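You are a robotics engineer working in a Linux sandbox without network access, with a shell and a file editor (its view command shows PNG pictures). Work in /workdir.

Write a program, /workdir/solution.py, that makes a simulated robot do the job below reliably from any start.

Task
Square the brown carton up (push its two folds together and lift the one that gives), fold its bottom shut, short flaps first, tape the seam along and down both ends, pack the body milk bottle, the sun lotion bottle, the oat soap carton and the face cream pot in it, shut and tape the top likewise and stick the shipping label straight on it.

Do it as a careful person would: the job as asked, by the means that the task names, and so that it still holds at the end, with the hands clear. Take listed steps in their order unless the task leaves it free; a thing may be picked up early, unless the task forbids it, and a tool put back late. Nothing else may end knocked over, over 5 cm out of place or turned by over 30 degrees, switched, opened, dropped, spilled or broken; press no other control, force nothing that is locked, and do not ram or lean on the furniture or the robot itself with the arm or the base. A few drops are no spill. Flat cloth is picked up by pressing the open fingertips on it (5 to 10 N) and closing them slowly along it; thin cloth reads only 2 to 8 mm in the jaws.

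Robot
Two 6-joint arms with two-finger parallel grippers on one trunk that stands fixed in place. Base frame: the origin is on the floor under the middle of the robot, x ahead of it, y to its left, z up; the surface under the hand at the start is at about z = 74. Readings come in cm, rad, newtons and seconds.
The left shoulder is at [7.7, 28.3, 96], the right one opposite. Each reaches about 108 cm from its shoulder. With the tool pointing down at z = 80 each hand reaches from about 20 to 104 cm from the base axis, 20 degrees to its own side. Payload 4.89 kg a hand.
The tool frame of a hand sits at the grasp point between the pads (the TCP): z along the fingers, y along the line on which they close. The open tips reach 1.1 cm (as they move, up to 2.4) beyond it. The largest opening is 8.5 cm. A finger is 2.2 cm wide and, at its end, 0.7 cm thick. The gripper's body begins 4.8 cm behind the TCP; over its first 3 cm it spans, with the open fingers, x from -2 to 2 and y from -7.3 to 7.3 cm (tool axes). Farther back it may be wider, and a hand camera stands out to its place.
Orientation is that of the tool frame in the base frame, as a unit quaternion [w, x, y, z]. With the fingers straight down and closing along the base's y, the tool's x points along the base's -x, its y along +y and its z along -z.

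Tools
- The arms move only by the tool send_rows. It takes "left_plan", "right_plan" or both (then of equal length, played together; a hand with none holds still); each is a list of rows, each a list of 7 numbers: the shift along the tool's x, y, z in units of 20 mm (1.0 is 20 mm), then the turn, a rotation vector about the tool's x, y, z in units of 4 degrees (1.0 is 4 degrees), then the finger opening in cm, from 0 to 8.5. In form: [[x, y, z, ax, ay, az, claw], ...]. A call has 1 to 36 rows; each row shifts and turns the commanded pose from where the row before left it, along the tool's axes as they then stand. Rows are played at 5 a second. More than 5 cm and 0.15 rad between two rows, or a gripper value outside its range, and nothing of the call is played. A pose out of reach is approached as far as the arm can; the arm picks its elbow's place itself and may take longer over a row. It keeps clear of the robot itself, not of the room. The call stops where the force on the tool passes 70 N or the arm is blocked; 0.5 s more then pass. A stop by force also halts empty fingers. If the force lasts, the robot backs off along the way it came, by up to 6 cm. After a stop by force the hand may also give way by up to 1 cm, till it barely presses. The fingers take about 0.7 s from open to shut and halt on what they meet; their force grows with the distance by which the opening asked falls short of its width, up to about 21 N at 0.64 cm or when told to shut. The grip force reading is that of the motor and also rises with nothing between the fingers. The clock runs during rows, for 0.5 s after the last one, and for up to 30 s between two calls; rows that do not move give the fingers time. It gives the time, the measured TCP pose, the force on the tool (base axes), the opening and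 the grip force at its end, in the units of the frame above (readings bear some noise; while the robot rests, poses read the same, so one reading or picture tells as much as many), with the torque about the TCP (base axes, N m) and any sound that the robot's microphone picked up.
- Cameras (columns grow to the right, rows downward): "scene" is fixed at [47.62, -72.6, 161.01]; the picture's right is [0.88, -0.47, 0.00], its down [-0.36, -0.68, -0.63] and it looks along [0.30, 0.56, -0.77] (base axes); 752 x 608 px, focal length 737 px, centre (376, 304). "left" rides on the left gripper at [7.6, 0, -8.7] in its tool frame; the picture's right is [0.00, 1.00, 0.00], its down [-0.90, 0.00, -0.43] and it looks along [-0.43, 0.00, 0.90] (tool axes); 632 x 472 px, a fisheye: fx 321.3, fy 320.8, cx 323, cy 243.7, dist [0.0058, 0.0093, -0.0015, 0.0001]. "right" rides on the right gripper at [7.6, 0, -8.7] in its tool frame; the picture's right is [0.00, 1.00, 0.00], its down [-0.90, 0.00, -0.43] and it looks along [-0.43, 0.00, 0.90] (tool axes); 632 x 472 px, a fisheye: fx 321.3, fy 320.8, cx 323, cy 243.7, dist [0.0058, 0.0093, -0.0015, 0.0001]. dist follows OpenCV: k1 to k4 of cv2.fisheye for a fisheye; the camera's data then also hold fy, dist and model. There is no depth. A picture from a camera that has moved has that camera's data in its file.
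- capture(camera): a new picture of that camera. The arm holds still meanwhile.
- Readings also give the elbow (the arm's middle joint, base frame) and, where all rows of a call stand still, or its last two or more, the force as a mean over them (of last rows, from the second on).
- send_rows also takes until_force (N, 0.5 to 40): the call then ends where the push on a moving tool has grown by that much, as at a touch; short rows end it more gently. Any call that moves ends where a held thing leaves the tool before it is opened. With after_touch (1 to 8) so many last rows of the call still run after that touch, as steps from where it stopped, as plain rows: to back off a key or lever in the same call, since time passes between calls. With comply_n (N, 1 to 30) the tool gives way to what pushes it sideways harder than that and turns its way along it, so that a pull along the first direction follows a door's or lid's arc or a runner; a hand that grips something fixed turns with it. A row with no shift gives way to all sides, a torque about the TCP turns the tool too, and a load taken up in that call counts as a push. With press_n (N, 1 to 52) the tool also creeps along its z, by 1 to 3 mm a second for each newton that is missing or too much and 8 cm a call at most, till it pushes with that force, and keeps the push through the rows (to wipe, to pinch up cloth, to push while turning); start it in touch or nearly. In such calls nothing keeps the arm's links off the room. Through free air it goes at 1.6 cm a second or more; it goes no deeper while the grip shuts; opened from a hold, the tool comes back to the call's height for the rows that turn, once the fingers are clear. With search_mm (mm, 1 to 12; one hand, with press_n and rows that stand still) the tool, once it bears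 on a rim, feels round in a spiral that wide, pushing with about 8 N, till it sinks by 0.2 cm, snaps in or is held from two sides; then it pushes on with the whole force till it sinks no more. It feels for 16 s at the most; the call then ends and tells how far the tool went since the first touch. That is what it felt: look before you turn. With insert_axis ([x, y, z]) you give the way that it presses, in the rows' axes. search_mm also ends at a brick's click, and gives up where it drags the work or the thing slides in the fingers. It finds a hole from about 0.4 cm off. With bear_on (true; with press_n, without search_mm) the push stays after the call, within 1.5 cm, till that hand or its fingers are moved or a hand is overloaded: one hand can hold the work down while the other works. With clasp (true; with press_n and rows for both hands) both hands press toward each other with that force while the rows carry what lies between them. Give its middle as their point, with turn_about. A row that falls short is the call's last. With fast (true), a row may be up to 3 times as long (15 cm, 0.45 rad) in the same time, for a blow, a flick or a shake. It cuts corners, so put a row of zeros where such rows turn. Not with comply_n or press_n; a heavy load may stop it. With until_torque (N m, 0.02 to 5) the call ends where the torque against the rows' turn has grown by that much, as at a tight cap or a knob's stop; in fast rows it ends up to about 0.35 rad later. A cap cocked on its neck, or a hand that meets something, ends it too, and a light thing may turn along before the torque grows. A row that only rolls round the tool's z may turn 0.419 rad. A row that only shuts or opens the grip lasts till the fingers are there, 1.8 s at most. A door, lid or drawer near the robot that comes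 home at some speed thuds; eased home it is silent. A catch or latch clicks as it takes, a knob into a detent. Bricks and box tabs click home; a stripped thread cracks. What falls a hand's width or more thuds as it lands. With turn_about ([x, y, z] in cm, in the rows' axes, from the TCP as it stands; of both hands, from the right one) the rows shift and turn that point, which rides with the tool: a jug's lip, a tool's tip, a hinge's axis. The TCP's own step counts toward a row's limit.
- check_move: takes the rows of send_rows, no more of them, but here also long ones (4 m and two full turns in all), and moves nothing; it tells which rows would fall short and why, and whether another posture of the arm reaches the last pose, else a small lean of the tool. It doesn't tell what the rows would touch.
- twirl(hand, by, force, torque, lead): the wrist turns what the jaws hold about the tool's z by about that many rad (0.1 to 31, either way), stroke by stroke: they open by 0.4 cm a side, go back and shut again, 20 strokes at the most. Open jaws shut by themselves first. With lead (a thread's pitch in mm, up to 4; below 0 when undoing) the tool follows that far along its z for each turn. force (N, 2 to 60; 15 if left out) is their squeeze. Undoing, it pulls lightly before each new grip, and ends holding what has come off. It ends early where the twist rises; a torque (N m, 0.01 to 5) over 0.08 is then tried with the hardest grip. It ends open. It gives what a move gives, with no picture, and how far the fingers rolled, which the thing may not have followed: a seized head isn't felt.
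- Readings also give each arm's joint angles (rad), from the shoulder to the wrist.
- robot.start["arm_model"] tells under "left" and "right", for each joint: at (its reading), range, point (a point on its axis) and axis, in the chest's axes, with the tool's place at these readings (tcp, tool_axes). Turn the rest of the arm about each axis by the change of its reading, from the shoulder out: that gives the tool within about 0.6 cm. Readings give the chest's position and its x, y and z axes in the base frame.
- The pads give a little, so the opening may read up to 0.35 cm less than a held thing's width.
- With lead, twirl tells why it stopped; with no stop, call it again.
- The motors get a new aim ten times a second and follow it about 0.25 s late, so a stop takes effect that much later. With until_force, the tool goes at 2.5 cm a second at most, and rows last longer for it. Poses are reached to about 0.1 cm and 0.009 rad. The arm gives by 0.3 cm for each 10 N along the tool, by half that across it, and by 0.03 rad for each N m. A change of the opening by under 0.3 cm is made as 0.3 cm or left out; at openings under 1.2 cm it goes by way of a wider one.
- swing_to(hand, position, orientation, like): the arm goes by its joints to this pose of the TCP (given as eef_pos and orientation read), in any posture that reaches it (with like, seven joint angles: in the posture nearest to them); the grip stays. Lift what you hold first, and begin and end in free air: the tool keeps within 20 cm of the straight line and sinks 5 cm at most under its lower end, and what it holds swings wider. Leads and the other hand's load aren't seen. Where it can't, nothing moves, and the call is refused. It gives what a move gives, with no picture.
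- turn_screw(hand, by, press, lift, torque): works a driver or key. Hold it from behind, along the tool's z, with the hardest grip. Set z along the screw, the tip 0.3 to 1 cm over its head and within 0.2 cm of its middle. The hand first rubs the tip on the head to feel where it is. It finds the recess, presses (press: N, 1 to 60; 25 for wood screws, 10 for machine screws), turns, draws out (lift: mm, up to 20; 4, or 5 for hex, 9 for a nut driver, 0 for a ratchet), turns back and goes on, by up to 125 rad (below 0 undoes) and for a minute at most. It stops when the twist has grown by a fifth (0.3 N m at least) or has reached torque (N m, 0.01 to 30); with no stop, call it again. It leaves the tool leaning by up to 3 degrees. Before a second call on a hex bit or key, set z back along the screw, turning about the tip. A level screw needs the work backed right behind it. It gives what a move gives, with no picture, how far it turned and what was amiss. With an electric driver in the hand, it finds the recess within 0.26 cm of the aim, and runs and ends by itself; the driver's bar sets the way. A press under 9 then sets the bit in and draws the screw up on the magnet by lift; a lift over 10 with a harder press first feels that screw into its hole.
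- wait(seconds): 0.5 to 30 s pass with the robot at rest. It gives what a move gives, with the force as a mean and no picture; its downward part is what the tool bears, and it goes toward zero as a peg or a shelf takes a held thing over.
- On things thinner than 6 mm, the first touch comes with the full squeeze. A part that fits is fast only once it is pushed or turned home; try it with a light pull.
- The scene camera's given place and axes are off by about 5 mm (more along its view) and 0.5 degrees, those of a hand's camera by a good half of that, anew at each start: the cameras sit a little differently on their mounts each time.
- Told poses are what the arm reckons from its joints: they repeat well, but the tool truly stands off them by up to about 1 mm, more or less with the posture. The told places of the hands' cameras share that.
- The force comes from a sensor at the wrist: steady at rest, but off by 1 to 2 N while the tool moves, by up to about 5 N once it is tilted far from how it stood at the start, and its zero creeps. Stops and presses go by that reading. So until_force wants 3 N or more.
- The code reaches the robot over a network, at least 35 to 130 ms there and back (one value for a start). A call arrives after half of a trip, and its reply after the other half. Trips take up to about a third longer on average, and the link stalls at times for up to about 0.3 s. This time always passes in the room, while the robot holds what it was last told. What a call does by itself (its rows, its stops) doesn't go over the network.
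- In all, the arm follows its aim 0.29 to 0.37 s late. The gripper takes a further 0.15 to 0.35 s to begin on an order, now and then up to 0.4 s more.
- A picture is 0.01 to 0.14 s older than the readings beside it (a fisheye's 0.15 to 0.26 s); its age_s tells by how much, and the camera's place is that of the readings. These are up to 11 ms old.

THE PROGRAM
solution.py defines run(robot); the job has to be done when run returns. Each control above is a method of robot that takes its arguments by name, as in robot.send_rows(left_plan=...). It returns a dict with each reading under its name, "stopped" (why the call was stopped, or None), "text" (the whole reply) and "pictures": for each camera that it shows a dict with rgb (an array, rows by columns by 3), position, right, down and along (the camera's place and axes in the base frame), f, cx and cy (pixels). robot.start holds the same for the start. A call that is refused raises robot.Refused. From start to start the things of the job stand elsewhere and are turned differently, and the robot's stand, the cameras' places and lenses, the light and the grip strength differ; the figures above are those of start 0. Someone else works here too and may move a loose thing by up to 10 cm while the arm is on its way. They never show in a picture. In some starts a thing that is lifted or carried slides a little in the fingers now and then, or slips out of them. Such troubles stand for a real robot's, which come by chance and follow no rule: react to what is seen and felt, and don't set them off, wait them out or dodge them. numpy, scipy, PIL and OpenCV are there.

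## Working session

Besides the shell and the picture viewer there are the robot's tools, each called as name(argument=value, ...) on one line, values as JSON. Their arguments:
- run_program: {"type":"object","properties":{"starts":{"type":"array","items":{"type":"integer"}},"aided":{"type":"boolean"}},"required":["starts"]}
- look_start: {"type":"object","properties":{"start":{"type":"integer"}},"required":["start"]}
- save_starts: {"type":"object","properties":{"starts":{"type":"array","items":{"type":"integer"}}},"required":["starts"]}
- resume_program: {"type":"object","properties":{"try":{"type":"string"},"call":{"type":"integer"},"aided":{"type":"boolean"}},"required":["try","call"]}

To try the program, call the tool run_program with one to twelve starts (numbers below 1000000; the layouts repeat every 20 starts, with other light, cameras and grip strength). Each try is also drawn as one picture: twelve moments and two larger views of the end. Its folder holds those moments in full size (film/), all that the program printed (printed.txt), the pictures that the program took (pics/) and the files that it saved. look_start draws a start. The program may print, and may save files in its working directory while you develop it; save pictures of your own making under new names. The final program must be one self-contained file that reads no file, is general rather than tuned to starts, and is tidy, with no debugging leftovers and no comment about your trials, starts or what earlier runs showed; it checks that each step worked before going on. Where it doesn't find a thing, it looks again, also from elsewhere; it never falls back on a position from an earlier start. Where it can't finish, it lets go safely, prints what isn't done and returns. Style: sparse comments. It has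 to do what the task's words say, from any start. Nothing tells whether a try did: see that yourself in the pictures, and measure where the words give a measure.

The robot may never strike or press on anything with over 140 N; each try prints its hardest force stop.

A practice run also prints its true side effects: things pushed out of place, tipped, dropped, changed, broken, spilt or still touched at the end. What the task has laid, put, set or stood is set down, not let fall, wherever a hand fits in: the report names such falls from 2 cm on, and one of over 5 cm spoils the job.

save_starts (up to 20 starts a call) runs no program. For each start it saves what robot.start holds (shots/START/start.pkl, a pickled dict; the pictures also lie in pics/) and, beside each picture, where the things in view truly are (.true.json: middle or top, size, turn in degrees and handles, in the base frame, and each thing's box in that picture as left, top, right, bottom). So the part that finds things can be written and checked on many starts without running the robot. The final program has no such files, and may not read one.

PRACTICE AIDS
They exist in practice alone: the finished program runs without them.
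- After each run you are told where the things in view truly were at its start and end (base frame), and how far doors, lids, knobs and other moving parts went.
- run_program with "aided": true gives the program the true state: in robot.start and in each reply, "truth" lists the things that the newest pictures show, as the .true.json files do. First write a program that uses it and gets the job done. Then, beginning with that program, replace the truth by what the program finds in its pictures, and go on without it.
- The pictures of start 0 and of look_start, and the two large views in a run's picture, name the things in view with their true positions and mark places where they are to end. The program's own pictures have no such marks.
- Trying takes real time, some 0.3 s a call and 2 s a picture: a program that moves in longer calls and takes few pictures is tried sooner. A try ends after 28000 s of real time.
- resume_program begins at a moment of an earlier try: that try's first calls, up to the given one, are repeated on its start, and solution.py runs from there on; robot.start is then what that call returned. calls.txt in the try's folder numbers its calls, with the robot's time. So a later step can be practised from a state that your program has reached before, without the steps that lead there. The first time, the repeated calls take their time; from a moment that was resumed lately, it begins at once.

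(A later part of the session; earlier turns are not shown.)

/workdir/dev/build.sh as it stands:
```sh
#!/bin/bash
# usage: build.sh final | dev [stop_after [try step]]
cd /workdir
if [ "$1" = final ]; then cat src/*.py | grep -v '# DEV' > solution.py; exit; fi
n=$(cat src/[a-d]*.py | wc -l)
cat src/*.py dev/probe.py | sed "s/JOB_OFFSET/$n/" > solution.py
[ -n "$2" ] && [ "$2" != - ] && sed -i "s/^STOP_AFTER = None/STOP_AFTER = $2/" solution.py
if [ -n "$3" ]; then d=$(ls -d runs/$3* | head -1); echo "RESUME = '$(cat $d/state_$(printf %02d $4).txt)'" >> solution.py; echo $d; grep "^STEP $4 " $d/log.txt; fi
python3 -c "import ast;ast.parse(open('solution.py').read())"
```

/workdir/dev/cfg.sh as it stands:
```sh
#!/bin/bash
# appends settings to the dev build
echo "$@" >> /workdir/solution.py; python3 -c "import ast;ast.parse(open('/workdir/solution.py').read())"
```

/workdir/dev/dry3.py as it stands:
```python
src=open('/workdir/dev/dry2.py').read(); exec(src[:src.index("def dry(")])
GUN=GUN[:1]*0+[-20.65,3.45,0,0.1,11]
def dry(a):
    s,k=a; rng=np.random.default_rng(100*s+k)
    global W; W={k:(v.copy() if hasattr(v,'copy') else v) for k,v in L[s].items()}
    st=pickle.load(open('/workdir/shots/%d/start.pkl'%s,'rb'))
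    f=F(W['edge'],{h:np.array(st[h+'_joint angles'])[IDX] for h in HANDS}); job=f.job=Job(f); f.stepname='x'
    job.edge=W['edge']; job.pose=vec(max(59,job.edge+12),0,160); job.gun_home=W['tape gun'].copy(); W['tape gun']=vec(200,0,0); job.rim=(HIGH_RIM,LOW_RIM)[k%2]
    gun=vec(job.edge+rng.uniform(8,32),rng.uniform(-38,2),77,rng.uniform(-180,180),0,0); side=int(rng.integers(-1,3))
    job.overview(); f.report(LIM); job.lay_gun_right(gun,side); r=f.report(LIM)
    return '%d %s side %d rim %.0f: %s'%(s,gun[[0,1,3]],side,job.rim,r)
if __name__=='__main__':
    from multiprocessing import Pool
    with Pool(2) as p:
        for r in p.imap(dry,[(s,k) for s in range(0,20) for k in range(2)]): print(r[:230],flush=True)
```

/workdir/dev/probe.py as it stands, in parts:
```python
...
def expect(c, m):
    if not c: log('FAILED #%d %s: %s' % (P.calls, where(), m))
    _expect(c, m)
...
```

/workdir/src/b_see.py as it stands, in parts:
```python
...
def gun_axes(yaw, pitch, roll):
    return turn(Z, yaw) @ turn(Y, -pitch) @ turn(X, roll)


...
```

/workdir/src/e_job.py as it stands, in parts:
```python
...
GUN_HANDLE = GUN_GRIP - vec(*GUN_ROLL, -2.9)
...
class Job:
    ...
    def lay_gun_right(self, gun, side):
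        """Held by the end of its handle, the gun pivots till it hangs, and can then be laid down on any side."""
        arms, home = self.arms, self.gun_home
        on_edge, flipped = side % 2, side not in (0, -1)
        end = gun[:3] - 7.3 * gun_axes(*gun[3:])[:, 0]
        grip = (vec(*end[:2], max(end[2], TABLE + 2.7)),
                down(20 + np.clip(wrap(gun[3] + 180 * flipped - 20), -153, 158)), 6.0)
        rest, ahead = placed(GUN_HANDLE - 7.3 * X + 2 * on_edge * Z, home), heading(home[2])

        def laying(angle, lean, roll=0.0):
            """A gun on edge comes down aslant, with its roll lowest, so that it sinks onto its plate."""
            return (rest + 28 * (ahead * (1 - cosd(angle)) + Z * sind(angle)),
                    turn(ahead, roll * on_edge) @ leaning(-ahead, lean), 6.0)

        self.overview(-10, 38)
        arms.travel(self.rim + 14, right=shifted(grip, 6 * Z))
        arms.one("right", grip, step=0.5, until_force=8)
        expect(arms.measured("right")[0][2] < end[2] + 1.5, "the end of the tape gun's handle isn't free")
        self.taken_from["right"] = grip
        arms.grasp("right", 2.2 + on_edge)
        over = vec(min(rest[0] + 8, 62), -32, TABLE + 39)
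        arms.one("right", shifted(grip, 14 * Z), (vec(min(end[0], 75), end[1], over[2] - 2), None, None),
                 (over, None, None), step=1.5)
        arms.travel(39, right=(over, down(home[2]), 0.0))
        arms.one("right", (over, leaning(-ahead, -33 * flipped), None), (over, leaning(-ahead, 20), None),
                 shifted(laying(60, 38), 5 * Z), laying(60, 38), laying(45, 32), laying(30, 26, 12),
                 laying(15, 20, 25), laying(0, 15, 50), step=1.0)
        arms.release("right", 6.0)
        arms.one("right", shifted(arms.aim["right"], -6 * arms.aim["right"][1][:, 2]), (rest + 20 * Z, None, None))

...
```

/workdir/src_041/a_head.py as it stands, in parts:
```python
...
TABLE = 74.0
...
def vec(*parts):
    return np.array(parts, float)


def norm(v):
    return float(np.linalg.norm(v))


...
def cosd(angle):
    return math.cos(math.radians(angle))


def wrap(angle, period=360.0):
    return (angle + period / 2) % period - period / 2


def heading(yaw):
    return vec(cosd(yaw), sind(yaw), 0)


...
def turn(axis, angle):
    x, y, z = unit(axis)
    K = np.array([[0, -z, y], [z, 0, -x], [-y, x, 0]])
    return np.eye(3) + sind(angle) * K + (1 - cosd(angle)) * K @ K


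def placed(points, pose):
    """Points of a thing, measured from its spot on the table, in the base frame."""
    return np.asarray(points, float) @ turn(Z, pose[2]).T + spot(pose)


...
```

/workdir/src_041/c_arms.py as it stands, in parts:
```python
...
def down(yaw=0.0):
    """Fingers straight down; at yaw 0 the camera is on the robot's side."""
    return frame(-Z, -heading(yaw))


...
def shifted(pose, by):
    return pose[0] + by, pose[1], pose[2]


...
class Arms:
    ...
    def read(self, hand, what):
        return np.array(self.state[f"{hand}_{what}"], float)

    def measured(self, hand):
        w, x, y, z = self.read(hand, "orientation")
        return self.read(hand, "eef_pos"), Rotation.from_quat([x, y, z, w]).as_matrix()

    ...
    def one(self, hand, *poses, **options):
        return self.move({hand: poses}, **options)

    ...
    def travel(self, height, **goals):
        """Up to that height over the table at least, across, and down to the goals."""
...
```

run_program(starts=[0,2,4,15], aided=true)

```text
start 0: the program ran to its end; ended at 425 s after 238 calls; force stops 0; side effects: none; picture: runs/044_start0/film.png
truly, at the start (base frame, cm): brown carton middle [74.5, 5.7, 74.2], turned -61.0 degrees; body milk bottle middle [78.8, 45.1, 75.7], turned -87.0 degrees; brown carton inside top [70.6, 3.5, 81.8], turned -61.0 degrees; sun lotion bottle middle [79.3, 36.7, 75.7], turned -87.0 degrees; oat soap carton middle [64.8, 44.4, 75.9], turned -87.0 degrees; face cream pot middle [65.2, 36.0, 76.4], turned -87.0 degrees; shipping label middle [73.2, -47.4, 81.5], turned -62.0 degrees; brown carton front bottom flap middle [66.8, 1.3, 74.2], turned to 0.0 degrees (shut 90.0, open 0.0); brown carton left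 bottom flap middle [65.4, 4.6, 74.8], turned to 0.0 degrees (shut 90.0, open 0.0); brown carton back bottom flap middle [74.1, -11.8, 75.1], turned to 0.0 degrees (shut 90.0, open 0.0); yellow kit tray middle [72.5, 40.6, 74.9], turned -87.0 degrees; brown carton right bottom flap middle [76.2, -14.6, 74.4], turned to -0.0 degrees (shut 90.0, open 0.0); brown carton left wall middle [72.8, 8.7, 74.8], turned to 2.0 degrees (shut 90.0, open 0.0); brown carton back wall middle [81.9, -7.4, 75.1], turned to 178.0 degrees (shut 90.0, open 0.0); brown carton right wall middle [83.6, -10.5, 74.4], turned to 2.0 degrees (shut 90.0, open 0.0); red tape gun middle [79.0, -26.9, 76.9], turned -9.0 degrees
truly, at the end (base frame, cm): brown carton middle [58.5, -4.3, 86.6], turned -19.0 degrees; body milk bottle middle [78.8, 45.1, 75.7], turned -87.0 degrees; brown carton inside top [61.0, 3.0, 91.1], turned -19.0 degrees; sun lotion bottle middle [79.3, 36.7, 75.7], turned -87.0 degrees; oat soap carton middle [64.8, 44.4, 75.9], turned -87.0 degrees; face cream pot middle [65.2, 36.0, 76.4], turned -87.0 degrees; shipping label middle [73.2, -47.4, 81.5], turned -62.0 degrees; brown carton right wall middle [71.9, -0.8, 86.6], turned to 87.4 degrees (shut 90.0, open 0.0); red tape gun middle [86.3, -4.7, 76.9], turned -156.0 degrees; brown carton right bottom flap middle [68.3, 0.6, 91.3], turned to 90.4 degrees (shut 90.0, open 0.0); brown carton right top flap middle [71.8, -0.8, 78.2], turned to 0.9 degrees (shut 90.0, open 0.0); leaflet middle [111.5, -10.2, 87.3], turned -91.0 degrees; brown carton back bottom flap middle [63.2, 7.2, 94.0], turned to 52.9 degrees (shut 90.0, open 0.0); brown carton back wall middle [64.2, 10.0, 86.6], turned to 92.6 degrees (shut 90.0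, open 0.0); brown carton front bottom flap middle [59.5, -1.4, 94.1], turned to 52.1 degrees (shut 90.0, open 0.0); brown carton back top flap middle [64.1, 9.9, 77.8], turned to 1.5 degrees (shut 90.0, open 0.0)
truly, parts that move: brown carton front bottom flap turns from 90 (shut) to 0 (open) degrees: 0 at the start, 0 to 89.6 on the way, 52.1 at the end; brown carton left bottom flap turns from 90 (shut) to 0 (open) degrees: 0 at the start, -0.4 to 152.1 on the way, 92.2 at the end; brown carton back bottom flap turns from 90 (shut) to 0 (open) degrees: 0 at the start, 0 to 90.3 on the way, 52.9 at the end; brown carton right bottom flap turns from 90 (shut) to 0 (open) degrees: -0 at the start, -0.5 to 149.2 on the way, 90.4 at the end; brown carton left wall turns from 90 (shut) to 0 (open) degrees: 2 at the start, 2 to 135 on the way, 87.4 at the end; brown carton back wall turns from 90 (shut) to 0 (open) degrees: 178 at the start, 45 to 178 on the way, 92.6 at the end; brown carton right wall turns from 90 (shut) to 0 (open) degrees: 2 at the start, 2 to 135 on the way, 87.4 at the end; brown carton left top flap turns from 90 (shut) to 0 (open) degrees: 0 at the start, 0 to 0.3 on the way, 0.3 at the end
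Trying again: the thing slipped out of the fingers
Trying again: the arm keeps stopping
Trying again: the end of the tape gun's handle isn't free
Trying again: the end of the tape gun's handle isn't free
Could not fetch: the end of the tape gun's handle isn't free.
Not done: fetch; again; drop; fetch; again; drop; fetch; again; drop; fetch; again.

start 2: the program ran to its end; ended at 568 s after 292 calls; force stops 0; side effects: none; picture: runs/044_start2/film.png
truly, at the start (base frame, cm): brown carton middle [57.5, 10.9, 74.2], turned -75.0 degrees; body milk bottle middle [67.9, 41.9, 75.7], turned -153.0 degrees; brown carton inside top [53.2, 9.7, 81.8], turned -75.0 degrees; sun lotion bottle middle [60.4, 38.2, 75.7], turned -153.0 degrees; oat soap carton middle [61.6, 54.5, 75.9], turned -153.0 degrees; face cream pot middle [54.1, 50.7, 76.4], turned -153.0 degrees; shipping label middle [55.0, -43.9, 81.5], turned -92.0 degrees; brown carton back bottom flap middle [52.7, -5.9, 75.1], turned to 0.0 degrees (shut 90.0, open 0.0); brown carton back wall middle [61.3, -3.6, 75.1], turned to 178.0 degrees (shut 90.0, open 0.0); brown carton right bottom flap middle [54.0, -9.2, 74.4], turned to -0.0 degrees (shut 90.0, open 0.0); brown carton right wall middle [62.2, -7.0, 74.4], turned to 2.0 degrees (shut 90.0, open 0.0); brown carton back top flap middle [69.9, -1.3, 75.1], turned to 0.0 degrees (shut 90.0, open 0.0); brown carton right top flap middle [70.4, -4.8, 74.4], turned to -0.0 degrees (shut 90.0, open 0.0); red tape gun middle [56.3, -25.0, 76.9], turned 13.0 degrees; brown carton front bottom flap middle [48.9, 8.6, 74.2], turned to 0.0 degrees (shut 90.0, open 0.0); brown carton left bottom flap middle [48.4, 12.1, 74.8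], turned to 0.0 degrees (shut 90.0, open 0.0)
truly, at the end (base frame, cm): brown carton middle [60.3, 1.4, 86.6], turned -3.0 degrees; body milk bottle middle [67.9, 41.9, 75.7], turned -153.0 degrees; brown carton inside top [60.8, 9.1, 91.1], turned -3.0 degrees; sun lotion bottle middle [60.4, 38.2, 75.7], turned -153.0 degrees; oat soap carton middle [61.6, 54.5, 75.9], turned -153.0 degrees; face cream pot middle [54.1, 50.7, 76.4], turned -153.0 degrees; shipping label middle [55.0, -43.9, 81.5], turned -92.0 degrees; brown carton right bottom flap middle [68.5, 8.8, 91.3], turned to 90.9 degrees (shut 90.0, open 0.0); brown carton front bottom flap middle [60.5, 4.4, 94.0], turned to 52.7 degrees (shut 90.0, open 0.0); brown carton right wall middle [72.3, 8.4, 86.6], turned to 87.4 degrees (shut 90.0, open 0.0); brown carton back bottom flap middle [61.7, 13.7, 94.0], turned to 52.6 degrees (shut 90.0, open 0.0); brown carton back wall middle [61.9, 16.7, 86.6], turned to 92.6 degrees (shut 90.0, open 0.0); brown carton left bottom flap middle [53.7, 9.3, 91.3], turned to 90.3 degrees (shut 90.0, open 0.0); brown carton right top flap middle [72.3, 8.4, 78.2], turned to 0.0 degrees (shut 90.0, open 0.0); leaflet middle [95.8, 4.1, 87.3], turned -80.0 degrees; red tape gun middle [70.3, -4.6, 78.9], turned -132.0 degrees
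truly, parts that move: brown carton back bottom flap turns from 90 (shut) to 0 (open) degrees: 0 at the start, 0 to 90.3 on the way, 52.6 at the end; brown carton back wall turns from 90 (shut) to 0 (open) degrees: 178 at the start, 45.2 to 178 on the way, 92.6 at the end; brown carton right bottom flap turns from 90 (shut) to 0 (open) degrees: -0 at the start, -0.4 to 149.9 on the way, 90.9 at the end; brown carton right wall turns from 90 (shut) to 0 (open) degrees: 2 at the start, 2 to 134.8 on the way, 87.4 at the end; brown carton back top flap turns from 90 (shut) to 0 (open) degrees: 0 at the start, 0 to 2.7 on the way, 1.4 at the end; brown carton right top flap turns from 90 (shut) to 0 (open) degrees: -0 at the start, -0 to -0 on the way, 0 at the end; brown carton front bottom flap turns from 90 (shut) to 0 (open) degrees: 0 at the start, 0 to 90.3 on the way, 52.7 at the end; brown carton left bottom flap turns from 90 (shut) to 0 (open) degrees: 0 at the start, -0.1 to 149 on the way, 90.3 at the end
Trying again: the thing slipped out of the fingers
Trying again: the thing slipped out of the fingers
Trying again: the thing slipped out of the fingers
Trying again: the end of the tape gun's handle isn't free
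Trying again: I can't find the tape gun
Trying again: the end of the tape gun's handle isn't free
Could not fetch: I can't find the tape gun.
Not done: fetch; again; drop; fetch; again; drop; fetch; again.

start 4: the program ran to its end; ended at 468 s after 241 calls; force stops 0; side effects: tape gun on the floor; picture: runs/044_start4/film.png
truly, at the start (base frame, cm): brown carton middle [62.6, 7.0, 74.2], turned -94.0 degrees; body milk bottle middle [72.1, 38.3, 75.7], turned -167.0 degrees; brown carton inside top [58.1, 7.4, 81.8], turned -94.0 degrees; sun lotion bottle middle [63.9, 36.4, 75.7], turned -167.0 degrees; oat soap carton middle [69.0, 52.0, 75.9], turned -167.0 degrees; face cream pot middle [60.8, 50.1, 76.4], turned -167.0 degrees; shipping label middle [60.1, -43.4, 81.5], turned -86.0 degrees; brown carton back bottom flap middle [52.6, -7.3, 75.1], turned to 0.0 degrees (shut 90.0, open 0.0); brown carton back wall middle [61.4, -7.9, 75.1], turned to 178.0 degrees (shut 90.0, open 0.0); yellow kit tray middle [66.5, 43.8, 74.9], turned -167.0 degrees; brown carton back top flap middle [70.3, -8.6, 75.1], turned to 0.0 degrees (shut 90.0, open 0.0); brown carton front bottom flap middle [53.7, 7.7, 74.2], turned to 0.0 degrees (shut 90.0, open 0.0); brown carton left bottom flap middle [54.4, 11.2, 74.8], turned to 0.0 degrees (shut 90.0, open 0.0); brown carton left wall middle [62.9, 10.5, 74.8], turned to 2.0 degrees (shut 90.0, open 0.0); brown carton front top flap middle [71.4, 6.3, 74.2], turned to 0.0 degrees (shut 90.0, open 0.0); brown carton left top flap middle [71.3, 9.9, 74.8], turned to 0.0 degrees (shut 90.0, open 0.0)
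truly, at the end (base frame, cm): brown carton middle [52.3, -2.3, 86.6], turned -25.0 degrees; body milk bottle middle [72.1, 38.3, 75.7], turned -167.0 degrees; brown carton inside top [55.6, 4.6, 91.1], turned -25.0 degrees; sun lotion bottle middle [63.9, 36.4, 75.7], turned -167.0 degrees; oat soap carton middle [69.0, 52.0, 75.9], turned -167.0 degrees; face cream pot middle [60.8, 50.1, 76.4], turned -167.0 degrees; shipping label middle [60.1, -43.4, 81.5], turned -86.0 degrees; brown carton back bottom flap middle [58.1, 8.6, 94.0], turned to 52.6 degrees (shut 90.0, open 0.0); brown carton right bottom flap middle [62.6, 1.5, 91.3], turned to 90.3 degrees (shut 90.0, open 0.0); brown carton front bottom flap middle [53.6, 0.4, 94.0], turned to 52.5 degrees (shut 90.0, open 0.0); brown carton back wall middle [59.4, 11.3, 86.6], turned to 92.6 degrees (shut 90.0, open 0.0); brown carton right wall middle [65.9, -0.3, 86.6], turned to 87.4 degrees (shut 90.0, open 0.0); brown carton left bottom flap middle [49.1, 7.5, 91.2], turned to 91.2 degrees (shut 90.0, open 0.0); brown carton left wall middle [45.8, 9.3, 86.6], turned to 87.4 degrees (shut 90.0, open 0.0); brown carton back top flap middle [59.4, 11.2, 77.8], turned to 1.3 degrees (shut 90.0, open 0.0); brown carton right top flap middle [65.9, -0.3, 78.2], turned to 1.4 degrees (shut 90.0, open 0.0)
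truly, parts that move: brown carton back bottom flap turns from 90 (shut) to 0 (open) degrees: 0 at the start, 0 to 90.3 on the way, 52.6 at the end; brown carton back wall turns from 90 (shut) to 0 (open) degrees: 178 at the start, 45.2 to 178 on the way, 92.6 at the end; brown carton back top flap turns from 90 (shut) to 0 (open) degrees: 0 at the start, 0 to 2.5 on the way, 1.3 at the end; brown carton front bottom flap turns from 90 (shut) to 0 (open) degrees: 0 at the start, 0 to 90.3 on the way, 52.5 at the end; brown carton left bottom flap turns from 90 (shut) to 0 (open) degrees: 0 at the start, 0 to 150.5 on the way, 91.2 at the end; brown carton left wall turns from 90 (shut) to 0 (open) degrees: 2 at the start, 2 to 134.8 on the way, 87.4 at the end; brown carton front top flap turns from 90 (shut) to 0 (open) degrees: 0 at the start, 0 to 3.5 on the way, 0.9 at the end; brown carton left top flap turns from 90 (shut) to 0 (open) degrees: 0 at the start, 0 to 0 on the way, -0 at the end
Trying again: the thing slipped out of the fingers
Trying again: the thing slipped out of the fingers
Trying again: the thing slipped out of the fingers
Trying again: I can't find the tape gun
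Trying again: I can't find the tape gun
Could not fetch: I can't find the tape gun.
Not done: fetch; again; drop; fetch; again; drop; fetch; again.

start 15: the program ran to its end; ended at 566 s after 276 calls; force stops 0; side effects: carton on the floor; picture: runs/044_start15/film.png
truly, at the start (base frame, cm): brown carton middle [68.7, 20.7, 74.2], turned -86.0 degrees; body milk bottle middle [74.7, 42.4, 75.7], turned -179.0 degrees; brown carton inside top [64.3, 20.4, 81.8], turned -86.0 degrees; sun lotion bottle middle [66.3, 42.2, 75.7], turned -179.0 degrees; oat soap carton middle [74.5, 56.4, 75.9], turned -179.0 degrees; face cream pot middle [66.1, 56.3, 76.4], turned -179.0 degrees; shipping label middle [61.3, -32.3, 81.5], turned -108.0 degrees; red tape gun middle [74.5, -11.4, 76.9], turned -7.0 degrees; brown carton back bottom flap middle [60.8, 5.1, 75.1], turned to 0.0 degrees (shut 90.0, open 0.0); brown carton back wall middle [69.7, 5.7, 75.1], turned to 178.0 degrees (shut 90.0, open 0.0); yellow kit tray middle [70.4, 48.8, 74.9], turned -179.0 degrees; brown carton back top flap middle [78.6, 6.3, 75.1], turned to 0.0 degrees (shut 90.0, open 0.0); label feeder middle [63.6, -33.1, 77.7], turned -108.0 degrees; brown carton front bottom flap middle [59.9, 20.1, 74.2], turned to 0.0 degrees (shut 90.0, open 0.0); brown carton left bottom flap middle [60.0, 23.6, 74.8], turned to 0.0 degrees (shut 90.0, open 0.0); brown carton left wall middle [68.5, 24.2, 74.8], turned to 2.0 degrees (shut 90.0, open 0.0)
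truly, at the end (base frame, cm): brown carton middle [33.6, 13.9, 11.4], turned 80.0 degrees; body milk bottle middle [74.7, 42.4, 75.7], turned -179.0 degrees; sun lotion bottle middle [66.3, 42.2, 75.7], turned -179.0 degrees; oat soap carton middle [74.5, 56.4, 75.9], turned -179.0 degrees; face cream pot middle [66.1, 56.3, 76.4], turned -179.0 degrees; shipping label middle [61.3, -32.3, 81.5], turned -108.0 degrees; red tape gun middle [86.3, -6.3, 76.9], turned 139.0 degrees; leaflet middle [111.0, 14.5, 87.3], turned -73.0 degrees; label feeder middle [63.6, -33.1, 77.7], turned -108.0 degrees
truly, parts that move: brown carton back bottom flap turns from 90 (shut) to 0 (open) degrees: 0 at the start, 0 to 90.3 on the way, 52.6 at the end; brown carton back wall turns from 90 (shut) to 0 (open) degrees: 178 at the start, 45 to 178 on the way, 92.6 at the end; brown carton back top flap turns from 90 (shut) to 0 (open) degrees: 0 at the start, 0 to 2.5 on the way, 1.3 at the end; brown carton front bottom flap turns from 90 (shut) to 0 (open) degrees: 0 at the start, 0 to 90.3 on the way, 52.6 at the end; brown carton left bottom flap turns from 90 (shut) to 0 (open) degrees: 0 at the start, -0.2 to 149.8 on the way, 90.9 at the end; brown carton left wall turns from 90 (shut) to 0 (open) degrees: 2 at the start, 2 to 135 on the way, 87.4 at the end; brown carton left top flap turns from 90 (shut) to 0 (open) degrees: 0 at the start, 0 to 0 on the way, 0 at the end; brown carton front top flap turns from 90 (shut) to 0 (open) degrees: 0 at the start, -0.1 to 4.3 on the way, 1.4 at the end
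Trying again: the thing slipped out of the fingers
Trying again: the end of the tape gun's handle isn't free
Trying again: the thing slipped out of the fingers
Trying again: the end of the tape gun's handle isn't free
Trying again: the end of the tape gun's handle isn't free
Trying again: the end of the tape gun's handle isn't free
Could not fetch: the end of the tape gun's handle isn't free.
Not done: fetch; again; drop; fetch; again; drop; fetch; again.
```

```bash
cd /workdir; for s in 0 2 4 15; do echo == $s; sed -n '/^STEP 6 /,$p' runs/044_start$s/log.txt | grep -v '^  #' | grep -v '^FIT\|^SEE' | cut -c1-190; done
```

```text
== 0
STEP 6 drop: call 93, 229 s
STOP #105 256s  of 6 rows: None heard thud
DROP #106  row 13 of 18 at (78.7 -11.8 117.0) gap 0.0
STEP 7 fetch: call 111, 264 s
FALLEN #115 see_fallen_gun:405 (91.3 -0.9 76.8 -156.0 -1.8 -0.4)  (5.2s)
FALLEN #121 see_fallen_gun:412 (91.4 -0.9 76.0 -154.0 -2.0 7.1)  (2.3s)
FALLEN #146 see_fallen_gun:405 (91.0 -0.4 77.1 -160.2 3.9 10.5) true handle (94.2 0.7 76.9) yaw -156 tilt 0 z 76.9 err(0.3 -0.0 0.0) (5.4s)
FALLEN #152 see_fallen_gun:412 (91.0 -0.5 76.9 -161.3 4.8 11.0) true handle (94.2 0.7 76.9) yaw -156 tilt 0 z 76.9 err(0.4 0.2 -0.3) (2.7s)
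FAILED #176 lay_gun_right:434: the end of the tape gun's handle isn't free
FALLEN #184 see_fallen_gun:405 (91.1 -0.7 76.7 -153.9 -4.0 14.4) true handle (94.2 0.7 76.9) yaw -156 tilt 0 z 76.9 err(0.4 -0.1 0.0) (4.0s)
FALLEN #190 see_fallen_gun:412 (91.1 -0.8 76.3 -155.8 -0.7 11.6) true handle (94.2 0.7 76.9) yaw -156 tilt 0 z 76.9 err(0.4 0.1 -0.6) (1.8s)
FAILED #205 lay_gun_right:434: the end of the tape gun's handle isn't free
FALLEN #213 see_fallen_gun:405 (91.1 -0.8 76.8 -152.3 -5.6 9.3) true handle (94.2 0.7 76.9) yaw -156 tilt 0 z 76.9 err(0.4 -0.1 0.2) (4.8s)
FALLEN #219 see_fallen_gun:412 (91.3 -1.0 76.0 -153.4 -4.6 13.9) true handle (94.2 0.7 76.9) yaw -156 tilt 0 z 76.9 err(0.4 0.2 -0.6) (1.8s)
FAILED #234 lay_gun_right:434: the end of the tape gun's handle isn't free
END call 238, 425 s
== 2
STEP 6 drop: call 117, 249 s
STOP #129 271s  of 6 rows: None heard thud
DROP #130  row 1 of 21 at (52.1 -26.8 106.3) gap 0.0
STEP 7 fetch: call 135, 279 s
FALLEN #139 see_fallen_gun:405 (48.1 -37.5 76.5 20.3 1.8 -6.2)  (5.0s)
FALLEN #145 see_fallen_gun:412 (48.8 -37.0 75.7 23.4 2.6 -5.6) true handle (45.1 -38.2 76.9) yaw 23 tilt 0 z 76.9 err(0.8 -0.4 -1.3) (2.5s)
STOP #156 323s lay_gun_right:441 of 26 rows: stopped in row 6 (right hand): the held thing left the tool; the commanded pose is now the measured one heard thud
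FALLEN #165 see_fallen_gun:405 (49.9 -18.9 78.4 -58.8 21.4 -96.0) true handle (48.0 -16.0 77.2) yaw -59 tilt 90 z 78.9 err(0.7 0.1 0.1) (4.4s)
FALLEN #171 see_fallen_gun:412 (49.8 -18.8 77.9 -58.3 20.7 -87.3) true handle (48.0 -16.0 77.2) yaw -59 tilt 90 z 78.9 err(0.5 0.0 -0.3) (2.1s)
FALLEN #190 see_fallen_gun:405 (52.1 -29.5 76.4 -0.2 -0.2 -2.6) true handle (48.2 -29.4 76.9) yaw 0 tilt 0 z 76.9 err(0.9 -0.0 -0.5) (4.2s)
FALLEN #196 see_fallen_gun:412 (51.7 -29.2 76.7 -0.3 -0.7 0.4) true handle (48.2 -29.4 76.9) yaw 0 tilt 0 z 76.9 err(0.5 0.2 -0.2) (2.5s)
RECOVERED
STEP 8 again: call 196, 403 s
STEP 9 drop: call 196, 403 s
STOP #212 436s  of 6 rows: None heard thud
DROP #213  row 9 of 19 at (63.9 -18.7 112.9) gap 0.0
STEP 10 fetch: call 218, 444 s
FALLEN #222 see_fallen_gun:405 (74.9 0.1 77.8 -134.5 25.9 -82.2) true handle (76.6 2.3 77.2) yaw -132 tilt 90 z 78.9 err(-0.0 0.3 -0.8) (3.2s)
FALLEN #228 see_fallen_gun:412 (74.3 -0.4 77.5 -131.9 23.9 -80.9) true handle (76.6 2.3 77.2) yaw -132 tilt 90 z 78.9 err(0.8 0.1 -0.9) (1.4s)
FAILED #235 lay_gun_right:434: the end of the tape gun's handle isn't free
FALLEN #243 see_fallen_gun:405 None true handle (76.6 2.3 77.2) yaw -132 tilt 90 z 78.9 (1.1s)
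FALLEN #247 see_fallen_gun:405 None true handle (76.6 2.3 77.2) yaw -132 tilt 90 z 78.9 (1.2s)
FALLEN #251 see_fallen_gun:405 None true handle (76.6 2.3 77.2) yaw -132 tilt 90 z 78.9 (1.2s)
FALLEN #259 see_fallen_gun:405 (74.7 0.1 78.3 -133.2 24.0 -86.5) true handle (76.6 2.3 77.2) yaw -132 tilt 90 z 78.9 err(0.2 0.1 -0.1) (3.3s)
FALLEN #265 see_fallen_gun:412 (74.2 -0.5 77.9 -132.3 21.6 -84.6) true handle (76.6 2.3 77.2) yaw -132 tilt 90 z 78.9 err(0.9 0.1 -0.4) (2.0s)
FAILED #272 lay_gun_right:434: the end of the tape gun's handle isn't free
FALLEN #280 see_fallen_gun:405 None true handle (76.6 2.3 77.2) yaw -132 tilt 90 z 78.9 (1.3s)
FALLEN #284 see_fallen_gun:405 None true handle (76.6 2.3 77.2) yaw -132 tilt 90 z 78.9 (1.5s)
FALLEN #288 see_fallen_gun:405 None true handle (76.6 2.3 77.2) yaw -132 tilt 90 z 78.9 (2.1s)
END call 292, 568 s
== 4
STEP 6 drop: call 93, 219 s
STOP #105 243s  of 6 rows: None heard thud
DROP #106  row 9 of 20 at (69.4 -18.6 112.6) gap 0.0
STEP 7 fetch: call 111, 251 s
FALLEN #115 see_fallen_gun:405 (79.1 -4.3 76.3 -120.1 -1.0 187.4) true handle (81.0 -1.7 76.1) yaw -120 tilt 176 z 76.7 err(0.1 -0.3 0.2) (4.3s)
FALLEN #121 see_fallen_gun:412 (78.8 -5.3 76.1 -113.7 -8.3 188.8) true handle (81.0 -1.7 76.1) yaw -120 tilt 176 z 76.7 err(1.2 -0.5 0.5) (2.2s)
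FALLEN #141 see_fallen_gun:405 (62.3 -28.6 76.2 3.5 -0.9 -4.7) true handle (58.9 -28.9 76.9) yaw 5 tilt 0 z 76.9 err(0.4 0.0 -0.7) (5.2s)
FALLEN #147 see_fallen_gun:412 (62.4 -28.3 75.9 5.4 0.3 1.3) true handle (58.9 -28.9 76.9) yaw 5 tilt 0 z 76.9 err(0.5 0.2 -1.0) (2.5s)
RECOVERED
STEP 8 again: call 147, 343 s
STEP 9 drop: call 147, 343 s
STOP #163 375s  of 6 rows: None heard thud
DROP #164  row 3 of 20 at (63.7 -24.7 107.8) gap 0.0
STEP 10 fetch: call 169, 382 s
FALLEN #173 see_fallen_gun:405 (58.4 -24.7 76.0 -9.6 -1.2 -2.2) true handle (55.0 -24.0 76.9) yaw -8 tilt 0 z 76.9 err(0.4 -0.1 -0.8) (4.1s)
FALLEN #179 see_fallen_gun:412 (58.3 -24.5 76.1 -7.3 4.4 -6.2) true handle (55.0 -24.0 76.9) yaw -8 tilt 0 z 76.9 err(0.3 -0.1 -1.0) (2.9s)
STOP #188 418s lay_gun_right:438 of 34 rows: stopped in row 22 (right hand): the held thing left the tool; the commanded pose is now the measured one heard None
STOP #189 419s lay_gun_right:438 of 0 rows: None heard thud
FALLEN #197 see_fallen_gun:405 None  (0.1s)
FALLEN #201 see_fallen_gun:405 None  (0.0s)
FALLEN #205 see_fallen_gun:405 None  (0.0s)
FALLEN #213 see_fallen_gun:405 None  (0.0s)
FALLEN #217 see_fallen_gun:405 None  (0.0s)
FALLEN #221 see_fallen_gun:405 None  (0.0s)
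FALLEN #229 see_fallen_gun:405 None  (0.0s)
FALLEN #233 see_fallen_gun:405 None  (0.0s)
FALLEN #237 see_fallen_gun:405 None  (0.0s)
END call 241, 468 s
== 15
STEP 6 drop: call 93, 232 s
STOP #105 259s  of 6 rows: None heard thud
DROP #106  row 16 of 19 at (75.3 -1.1 118.6) gap 0.0
STEP 7 fetch: call 111, 267 s
FALLEN #115 see_fallen_gun:405 (86.7 -17.6 76.6 161.7 5.2 172.8) true handle (90.4 -18.8 76.1) yaw 161 tilt 176 z 76.7 err(0.9 0.0 0.2) (5.0s)
FALLEN #121 see_fallen_gun:412 (87.4 -17.7 75.6 160.9 5.5 177.0) true handle (90.4 -18.8 76.1) yaw 161 tilt 176 z 76.7 err(0.2 -0.1 -0.8) (2.2s)
FAILED #128 lay_gun_right:434: the end of the tape gun's handle isn't free
FALLEN #136 see_fallen_gun:405 (86.9 -17.9 76.3 162.1 6.7 183.2) true handle (90.4 -18.8 76.1) yaw 161 tilt 176 z 76.7 err(0.6 0.2 -0.1) (4.4s)
FALLEN #142 see_fallen_gun:412 (87.3 -17.8 76.1 163.0 7.0 179.4) true handle (90.4 -18.8 76.1) yaw 161 tilt 176 z 76.7 err(0.2 -0.0 -0.3) (3.0s)
FALLEN #163 see_fallen_gun:405 (69.1 -12.3 76.7 -5.4 2.1 9.5) true handle (65.5 -12.1 76.9) yaw -6 tilt 0 z 76.9 err(0.6 0.1 -0.3) (3.9s)
FALLEN #169 see_fallen_gun:412 (69.2 -12.2 76.3 -6.1 3.2 8.1) true handle (65.5 -12.1 76.9) yaw -6 tilt 0 z 76.9 err(0.6 0.3 -0.7) (2.6s)
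RECOVERED
STEP 8 again: call 169, 394 s
STEP 9 drop: call 169, 394 s
STOP #186 432s  of 6 rows: None heard thud, thud
DROP #187  row 4 of 6 at (62.6 -2.5 111.1) gap 0.0
STEP 10 fetch: call 192, 440 s
FALLEN #196 see_fallen_gun:405 (92.2 -9.2 76.7 139.3 5.1 -2.5)  (4.2s)
FALLEN #202 see_fallen_gun:412 (92.5 -8.9 76.6 140.6 6.7 -9.8) true handle (94.5 -11.1 76.9) yaw 139 tilt 0 z 76.9 err(-0.1 -0.4 -0.7) (2.0s)
FAILED #209 lay_gun_right:434: the end of the tape gun's handle isn't free
FALLEN #217 see_fallen_gun:405 (92.0 -9.1 76.5 138.9 3.2 -7.9) true handle (94.5 -11.1 76.9) yaw 139 tilt 0 z 76.9 err(0.2 0.1 -0.6) (5.4s)
FALLEN #223 see_fallen_gun:412 (91.8 -8.8 76.2 139.4 3.6 -10.3) true handle (94.5 -11.1 76.9) yaw 139 tilt 0 z 76.9 err(0.5 -0.0 -0.9) (2.9s)
FAILED #230 lay_gun_right:434: the end of the tape gun's handle isn't free
FALLEN #238 see_fallen_gun:405 (91.8 -9.0 76.4 137.9 2.6 0.1) true handle (94.5 -11.1 76.9) yaw 139 tilt 0 z 76.9 err(0.3 0.2 -0.7) (4.5s)
FALLEN #244 see_fallen_gun:412 (91.8 -8.7 75.9 139.4 4.2 -10.4) true handle (94.5 -11.1 76.9) yaw 139 tilt 0 z 76.9 err(0.5 -0.1 -1.2) (2.7s)
FAILED #251 lay_gun_right:434: the end of the tape gun's handle isn't free
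FALLEN #259 see_fallen_gun:405 (92.2 -9.2 76.4 139.0 3.8 -6.7) true handle (94.5 -11.1 76.9) yaw 139 tilt 0 z 76.9 err(-0.1 0.1 -0.7) (4.6s)
FALLEN #265 see_fallen_gun:412 (91.7 -8.6 75.6 140.6 6.2 -9.3) true handle (94.5 -11.1 76.9) yaw 139 tilt 0 z 76.9 err(0.7 -0.1 -1.6) (1.9s)
FAILED #272 lay_gun_right:434: the end of the tape gun's handle isn't free
END call 276, 566 s
```

```bash
cd /workdir; python3 - <<'E'
p='src/e_job.py'; s=open(p).read()
s=s.replace('''        end = gun[:3] - 7.3 * gun_axes(*gun[3:])[:, 0]
        grip = (vec(*end[:2], max(end[2], TABLE + 2.7)),
                down(20 + np.clip(wrap(gun[3] + 180 * flipped - 20), -153, 158)), 6.0)
        rest, ahead = placed(GUN_HANDLE - 7.3 * X + 2 * on_edge * Z, home), heading(home[2])
''','''        end = gun[:3] - 6 * gun_axes(*gun[3:])[:, 0]
        reaching = turn(heading(gun[3] + 90), -np.clip(2 * (end[0] - 82), 0, 30) * cosd(gun[3]))
        grip = (vec(*end[:2], max(end[2], TABLE + 2.7)),
                reaching @ down(20 + np.clip(wrap(gun[3] + 180 * flipped - 20), -153, 158)), 6.0)
        rest, ahead = placed(GUN_HANDLE - 6 * X + 2 * on_edge * Z, home), heading(home[2])
''')
s=s.replace("return (rest + 28 * (ahead","return (rest + 26.5 * (ahead")
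s=s.replace('''        arms.travel(self.rim + 14, right=shifted(grip, 6 * Z))
        arms.one("right", grip, step=0.5, until_force=8)
        expect(arms.measured("right")[0][2] < end[2] + 1.5,''','''        near = vec(min(end[0], 75), end[1], TABLE + 36)
        arms.travel(36, right=(near, *grip[1:]))
        arms.one("right", shifted(grip, 20 * Z - 6 * X * (end[0] > 82)), shifted(grip, 6 * Z))
        arms.one("right", grip, step=0.5, until_force=8)
        expect(norm(arms.measured("right")[0] - grip[0]) < 1.5,''')
s=s.replace('''shifted(grip, 14 * Z), (vec(min(end[0], 75), end[1], over[2] - 2), None, None),
                 (over, None, None), step=1.5)''','''shifted(grip, 10 * Z), (near, None, None), (over, None, None), step=1.5)''')
open(p,'w').write(s)
E
sed -i 's/job.edge+rng.uniform(8,32),rng.uniform(-38,2)/job.edge+rng.uniform(12,40),rng.uniform(-28,4)/' dev/dry3.py; OMP_NUM_THREADS=1 python3 dev/dry3.py | grep -v ': $' ;  sed -n 417,452p src/e_job.py
```

```text
0 [  81.3  -19.4 -165.2] side -1 rim 18: lim.r[-7.7 6 @441]
0 [  77.8    2.4 -128.1] side 2 rim 10: err.r[-8.7 @435] lim.r[-17.2 3 @434]
1 [ 80.2 -16.5 102.5] side 0 rim 10: board.r[1.4 link @436]
2 [ 76.5 -10.8  -4.2] side 2 rim 10: lim.r[-5.0 6 @441]
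4 [ 58.8  -8.4 171.8] side -1 rim 18: feeder.r[0.3 link @446] lim.r[-0.3 6 @441]
4 [  72.7  -15.7 -159. ] side 1 rim 10: feeder.r[0.3 link @446]
7 [ 79.3   2.5 105.1] side -1 rim 10: board.r[1.7 link @436]
11 [ 83.4 -25.7 113.4] side 2 rim 10: board.r[2.2 link @436]
13 [ 84.5 -25.  147.4] side 0 rim 18: board.r[1.0 cam @436]
18 [ 63.1 -12.2   7.4] side 2 rim 18: lim.r[-7.2 6 @441]
19 [ 68.5 -11.9 157. ] side -1 rim 10: board.r[2.9 cam @436]
    def lay_gun_right(self, gun, side):
        """Held by the end of its handle, the gun pivots till it hangs, and can then be laid down on any side."""
        arms, home = self.arms, self.gun_home
        on_edge, flipped = side % 2, side not in (0, -1)
        end = gun[:3] - 6 * gun_axes(*gun[3:])[:, 0]
        reaching = turn(heading(gun[3] + 90), -np.clip(2 * (end[0] - 82), 0, 30) * cosd(gun[3]))
        grip = (vec(*end[:2], max(end[2], TABLE + 2.7)),
                reaching @ down(20 + np.clip(wrap(gun[3] + 180 * flipped - 20), -153, 158)), 6.0)
        rest, ahead = placed(GUN_HANDLE - 6 * X + 2 * on_edge * Z, home), heading(home[2])

        def laying(angle, lean, roll=0.0):
            """A gun on edge comes down aslant, with its roll lowest, so that it sinks onto its plate."""
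            return (rest + 26.5 * (ahead * (1 - cosd(angle)) + Z * sind(angle)),
                    turn(ahead, roll * on_edge) @ leaning(-ahead, lean), 6.0)

        self.overview(-10, 38)
        near = vec(min(end[0], 75), end[1], TABLE + 36)
        arms.travel(36, right=(near, *grip[1:]))
        arms.one("right", shifted(grip, 20 * Z - 6 * X * (end[0] > 82)), shifted(grip, 6 * Z))
        arms.one("right", grip, step=0.5, until_force=8)
        expect(norm(arms.measured("right")[0] - grip[0]) < 1.5, "the end of the tape gun's handle isn't free")
        self.taken_from["right"] = grip
        arms.grasp("right", 2.2 + on_edge)
        over = vec(min(rest[0] + 8, 62), -32, TABLE + 39)
        arms.one("right", shifted(grip, 10 * Z), (near, None, None), (over, None, None), step=1.5)
        arms.travel(39, right=(over, down(home[2]), 0.0))
        arms.one("right", (over, leaning(-ahead, -33 * flipped), None), (over, leaning(-ahead, 20), None),
                 shifted(laying(60, 38), 5 * Z), laying(60, 38), laying(45, 32), laying(30, 26, 12),
                 laying(15, 20, 25), laying(0, 15, 50), step=1.0)
        arms.release("right", 6.0)
        arms.one("right", shifted(arms.aim["right"], -6 * arms.aim["right"][1][:, 2]), (rest + 20 * Z, None, None))

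    def fetch_gun(self):
        """Brings a gun that has fallen, or can't be gripped where it lies, back to its place."""
        for tries in range(4):
            if self.gun_home is None:
```

```bash
cd /workdir; python3 - <<'E'
p='src/e_job.py'; s=open(p).read()
s=s.replace('''        near = vec(min(end[0], 75), end[1], TABLE + 36)
        arms.travel(36, right=(near, *grip[1:]))
        arms.one("right", shifted(grip, 20 * Z - 6 * X * (end[0] > 82)), shifted(grip, 6 * Z))
''','''        near, above = (vec(min(end[0], x), end[1], TABLE + z) for x, z in ((70, 36), (90, 24)))
        arms.travel(36, right=(near, *grip[1:]))
        arms.one("right", (above, None, None), shifted(grip, 5 * Z))
''')
s=s.replace('''shifted(grip, 10 * Z), (near, None, None), (over, None, None), step=1.5)''','''*((point, None, None) for point in (grip[0] + 5 * Z, above, near, over)), step=1.5)''')
open(p,'w').write(s)
E
dev/build.sh dev && dev/cfg.sh "EXPERIMENT='gun'; DROPS={'right': ((1,), 5, 36)}; SEED=1"
```

```text
(no output)
```

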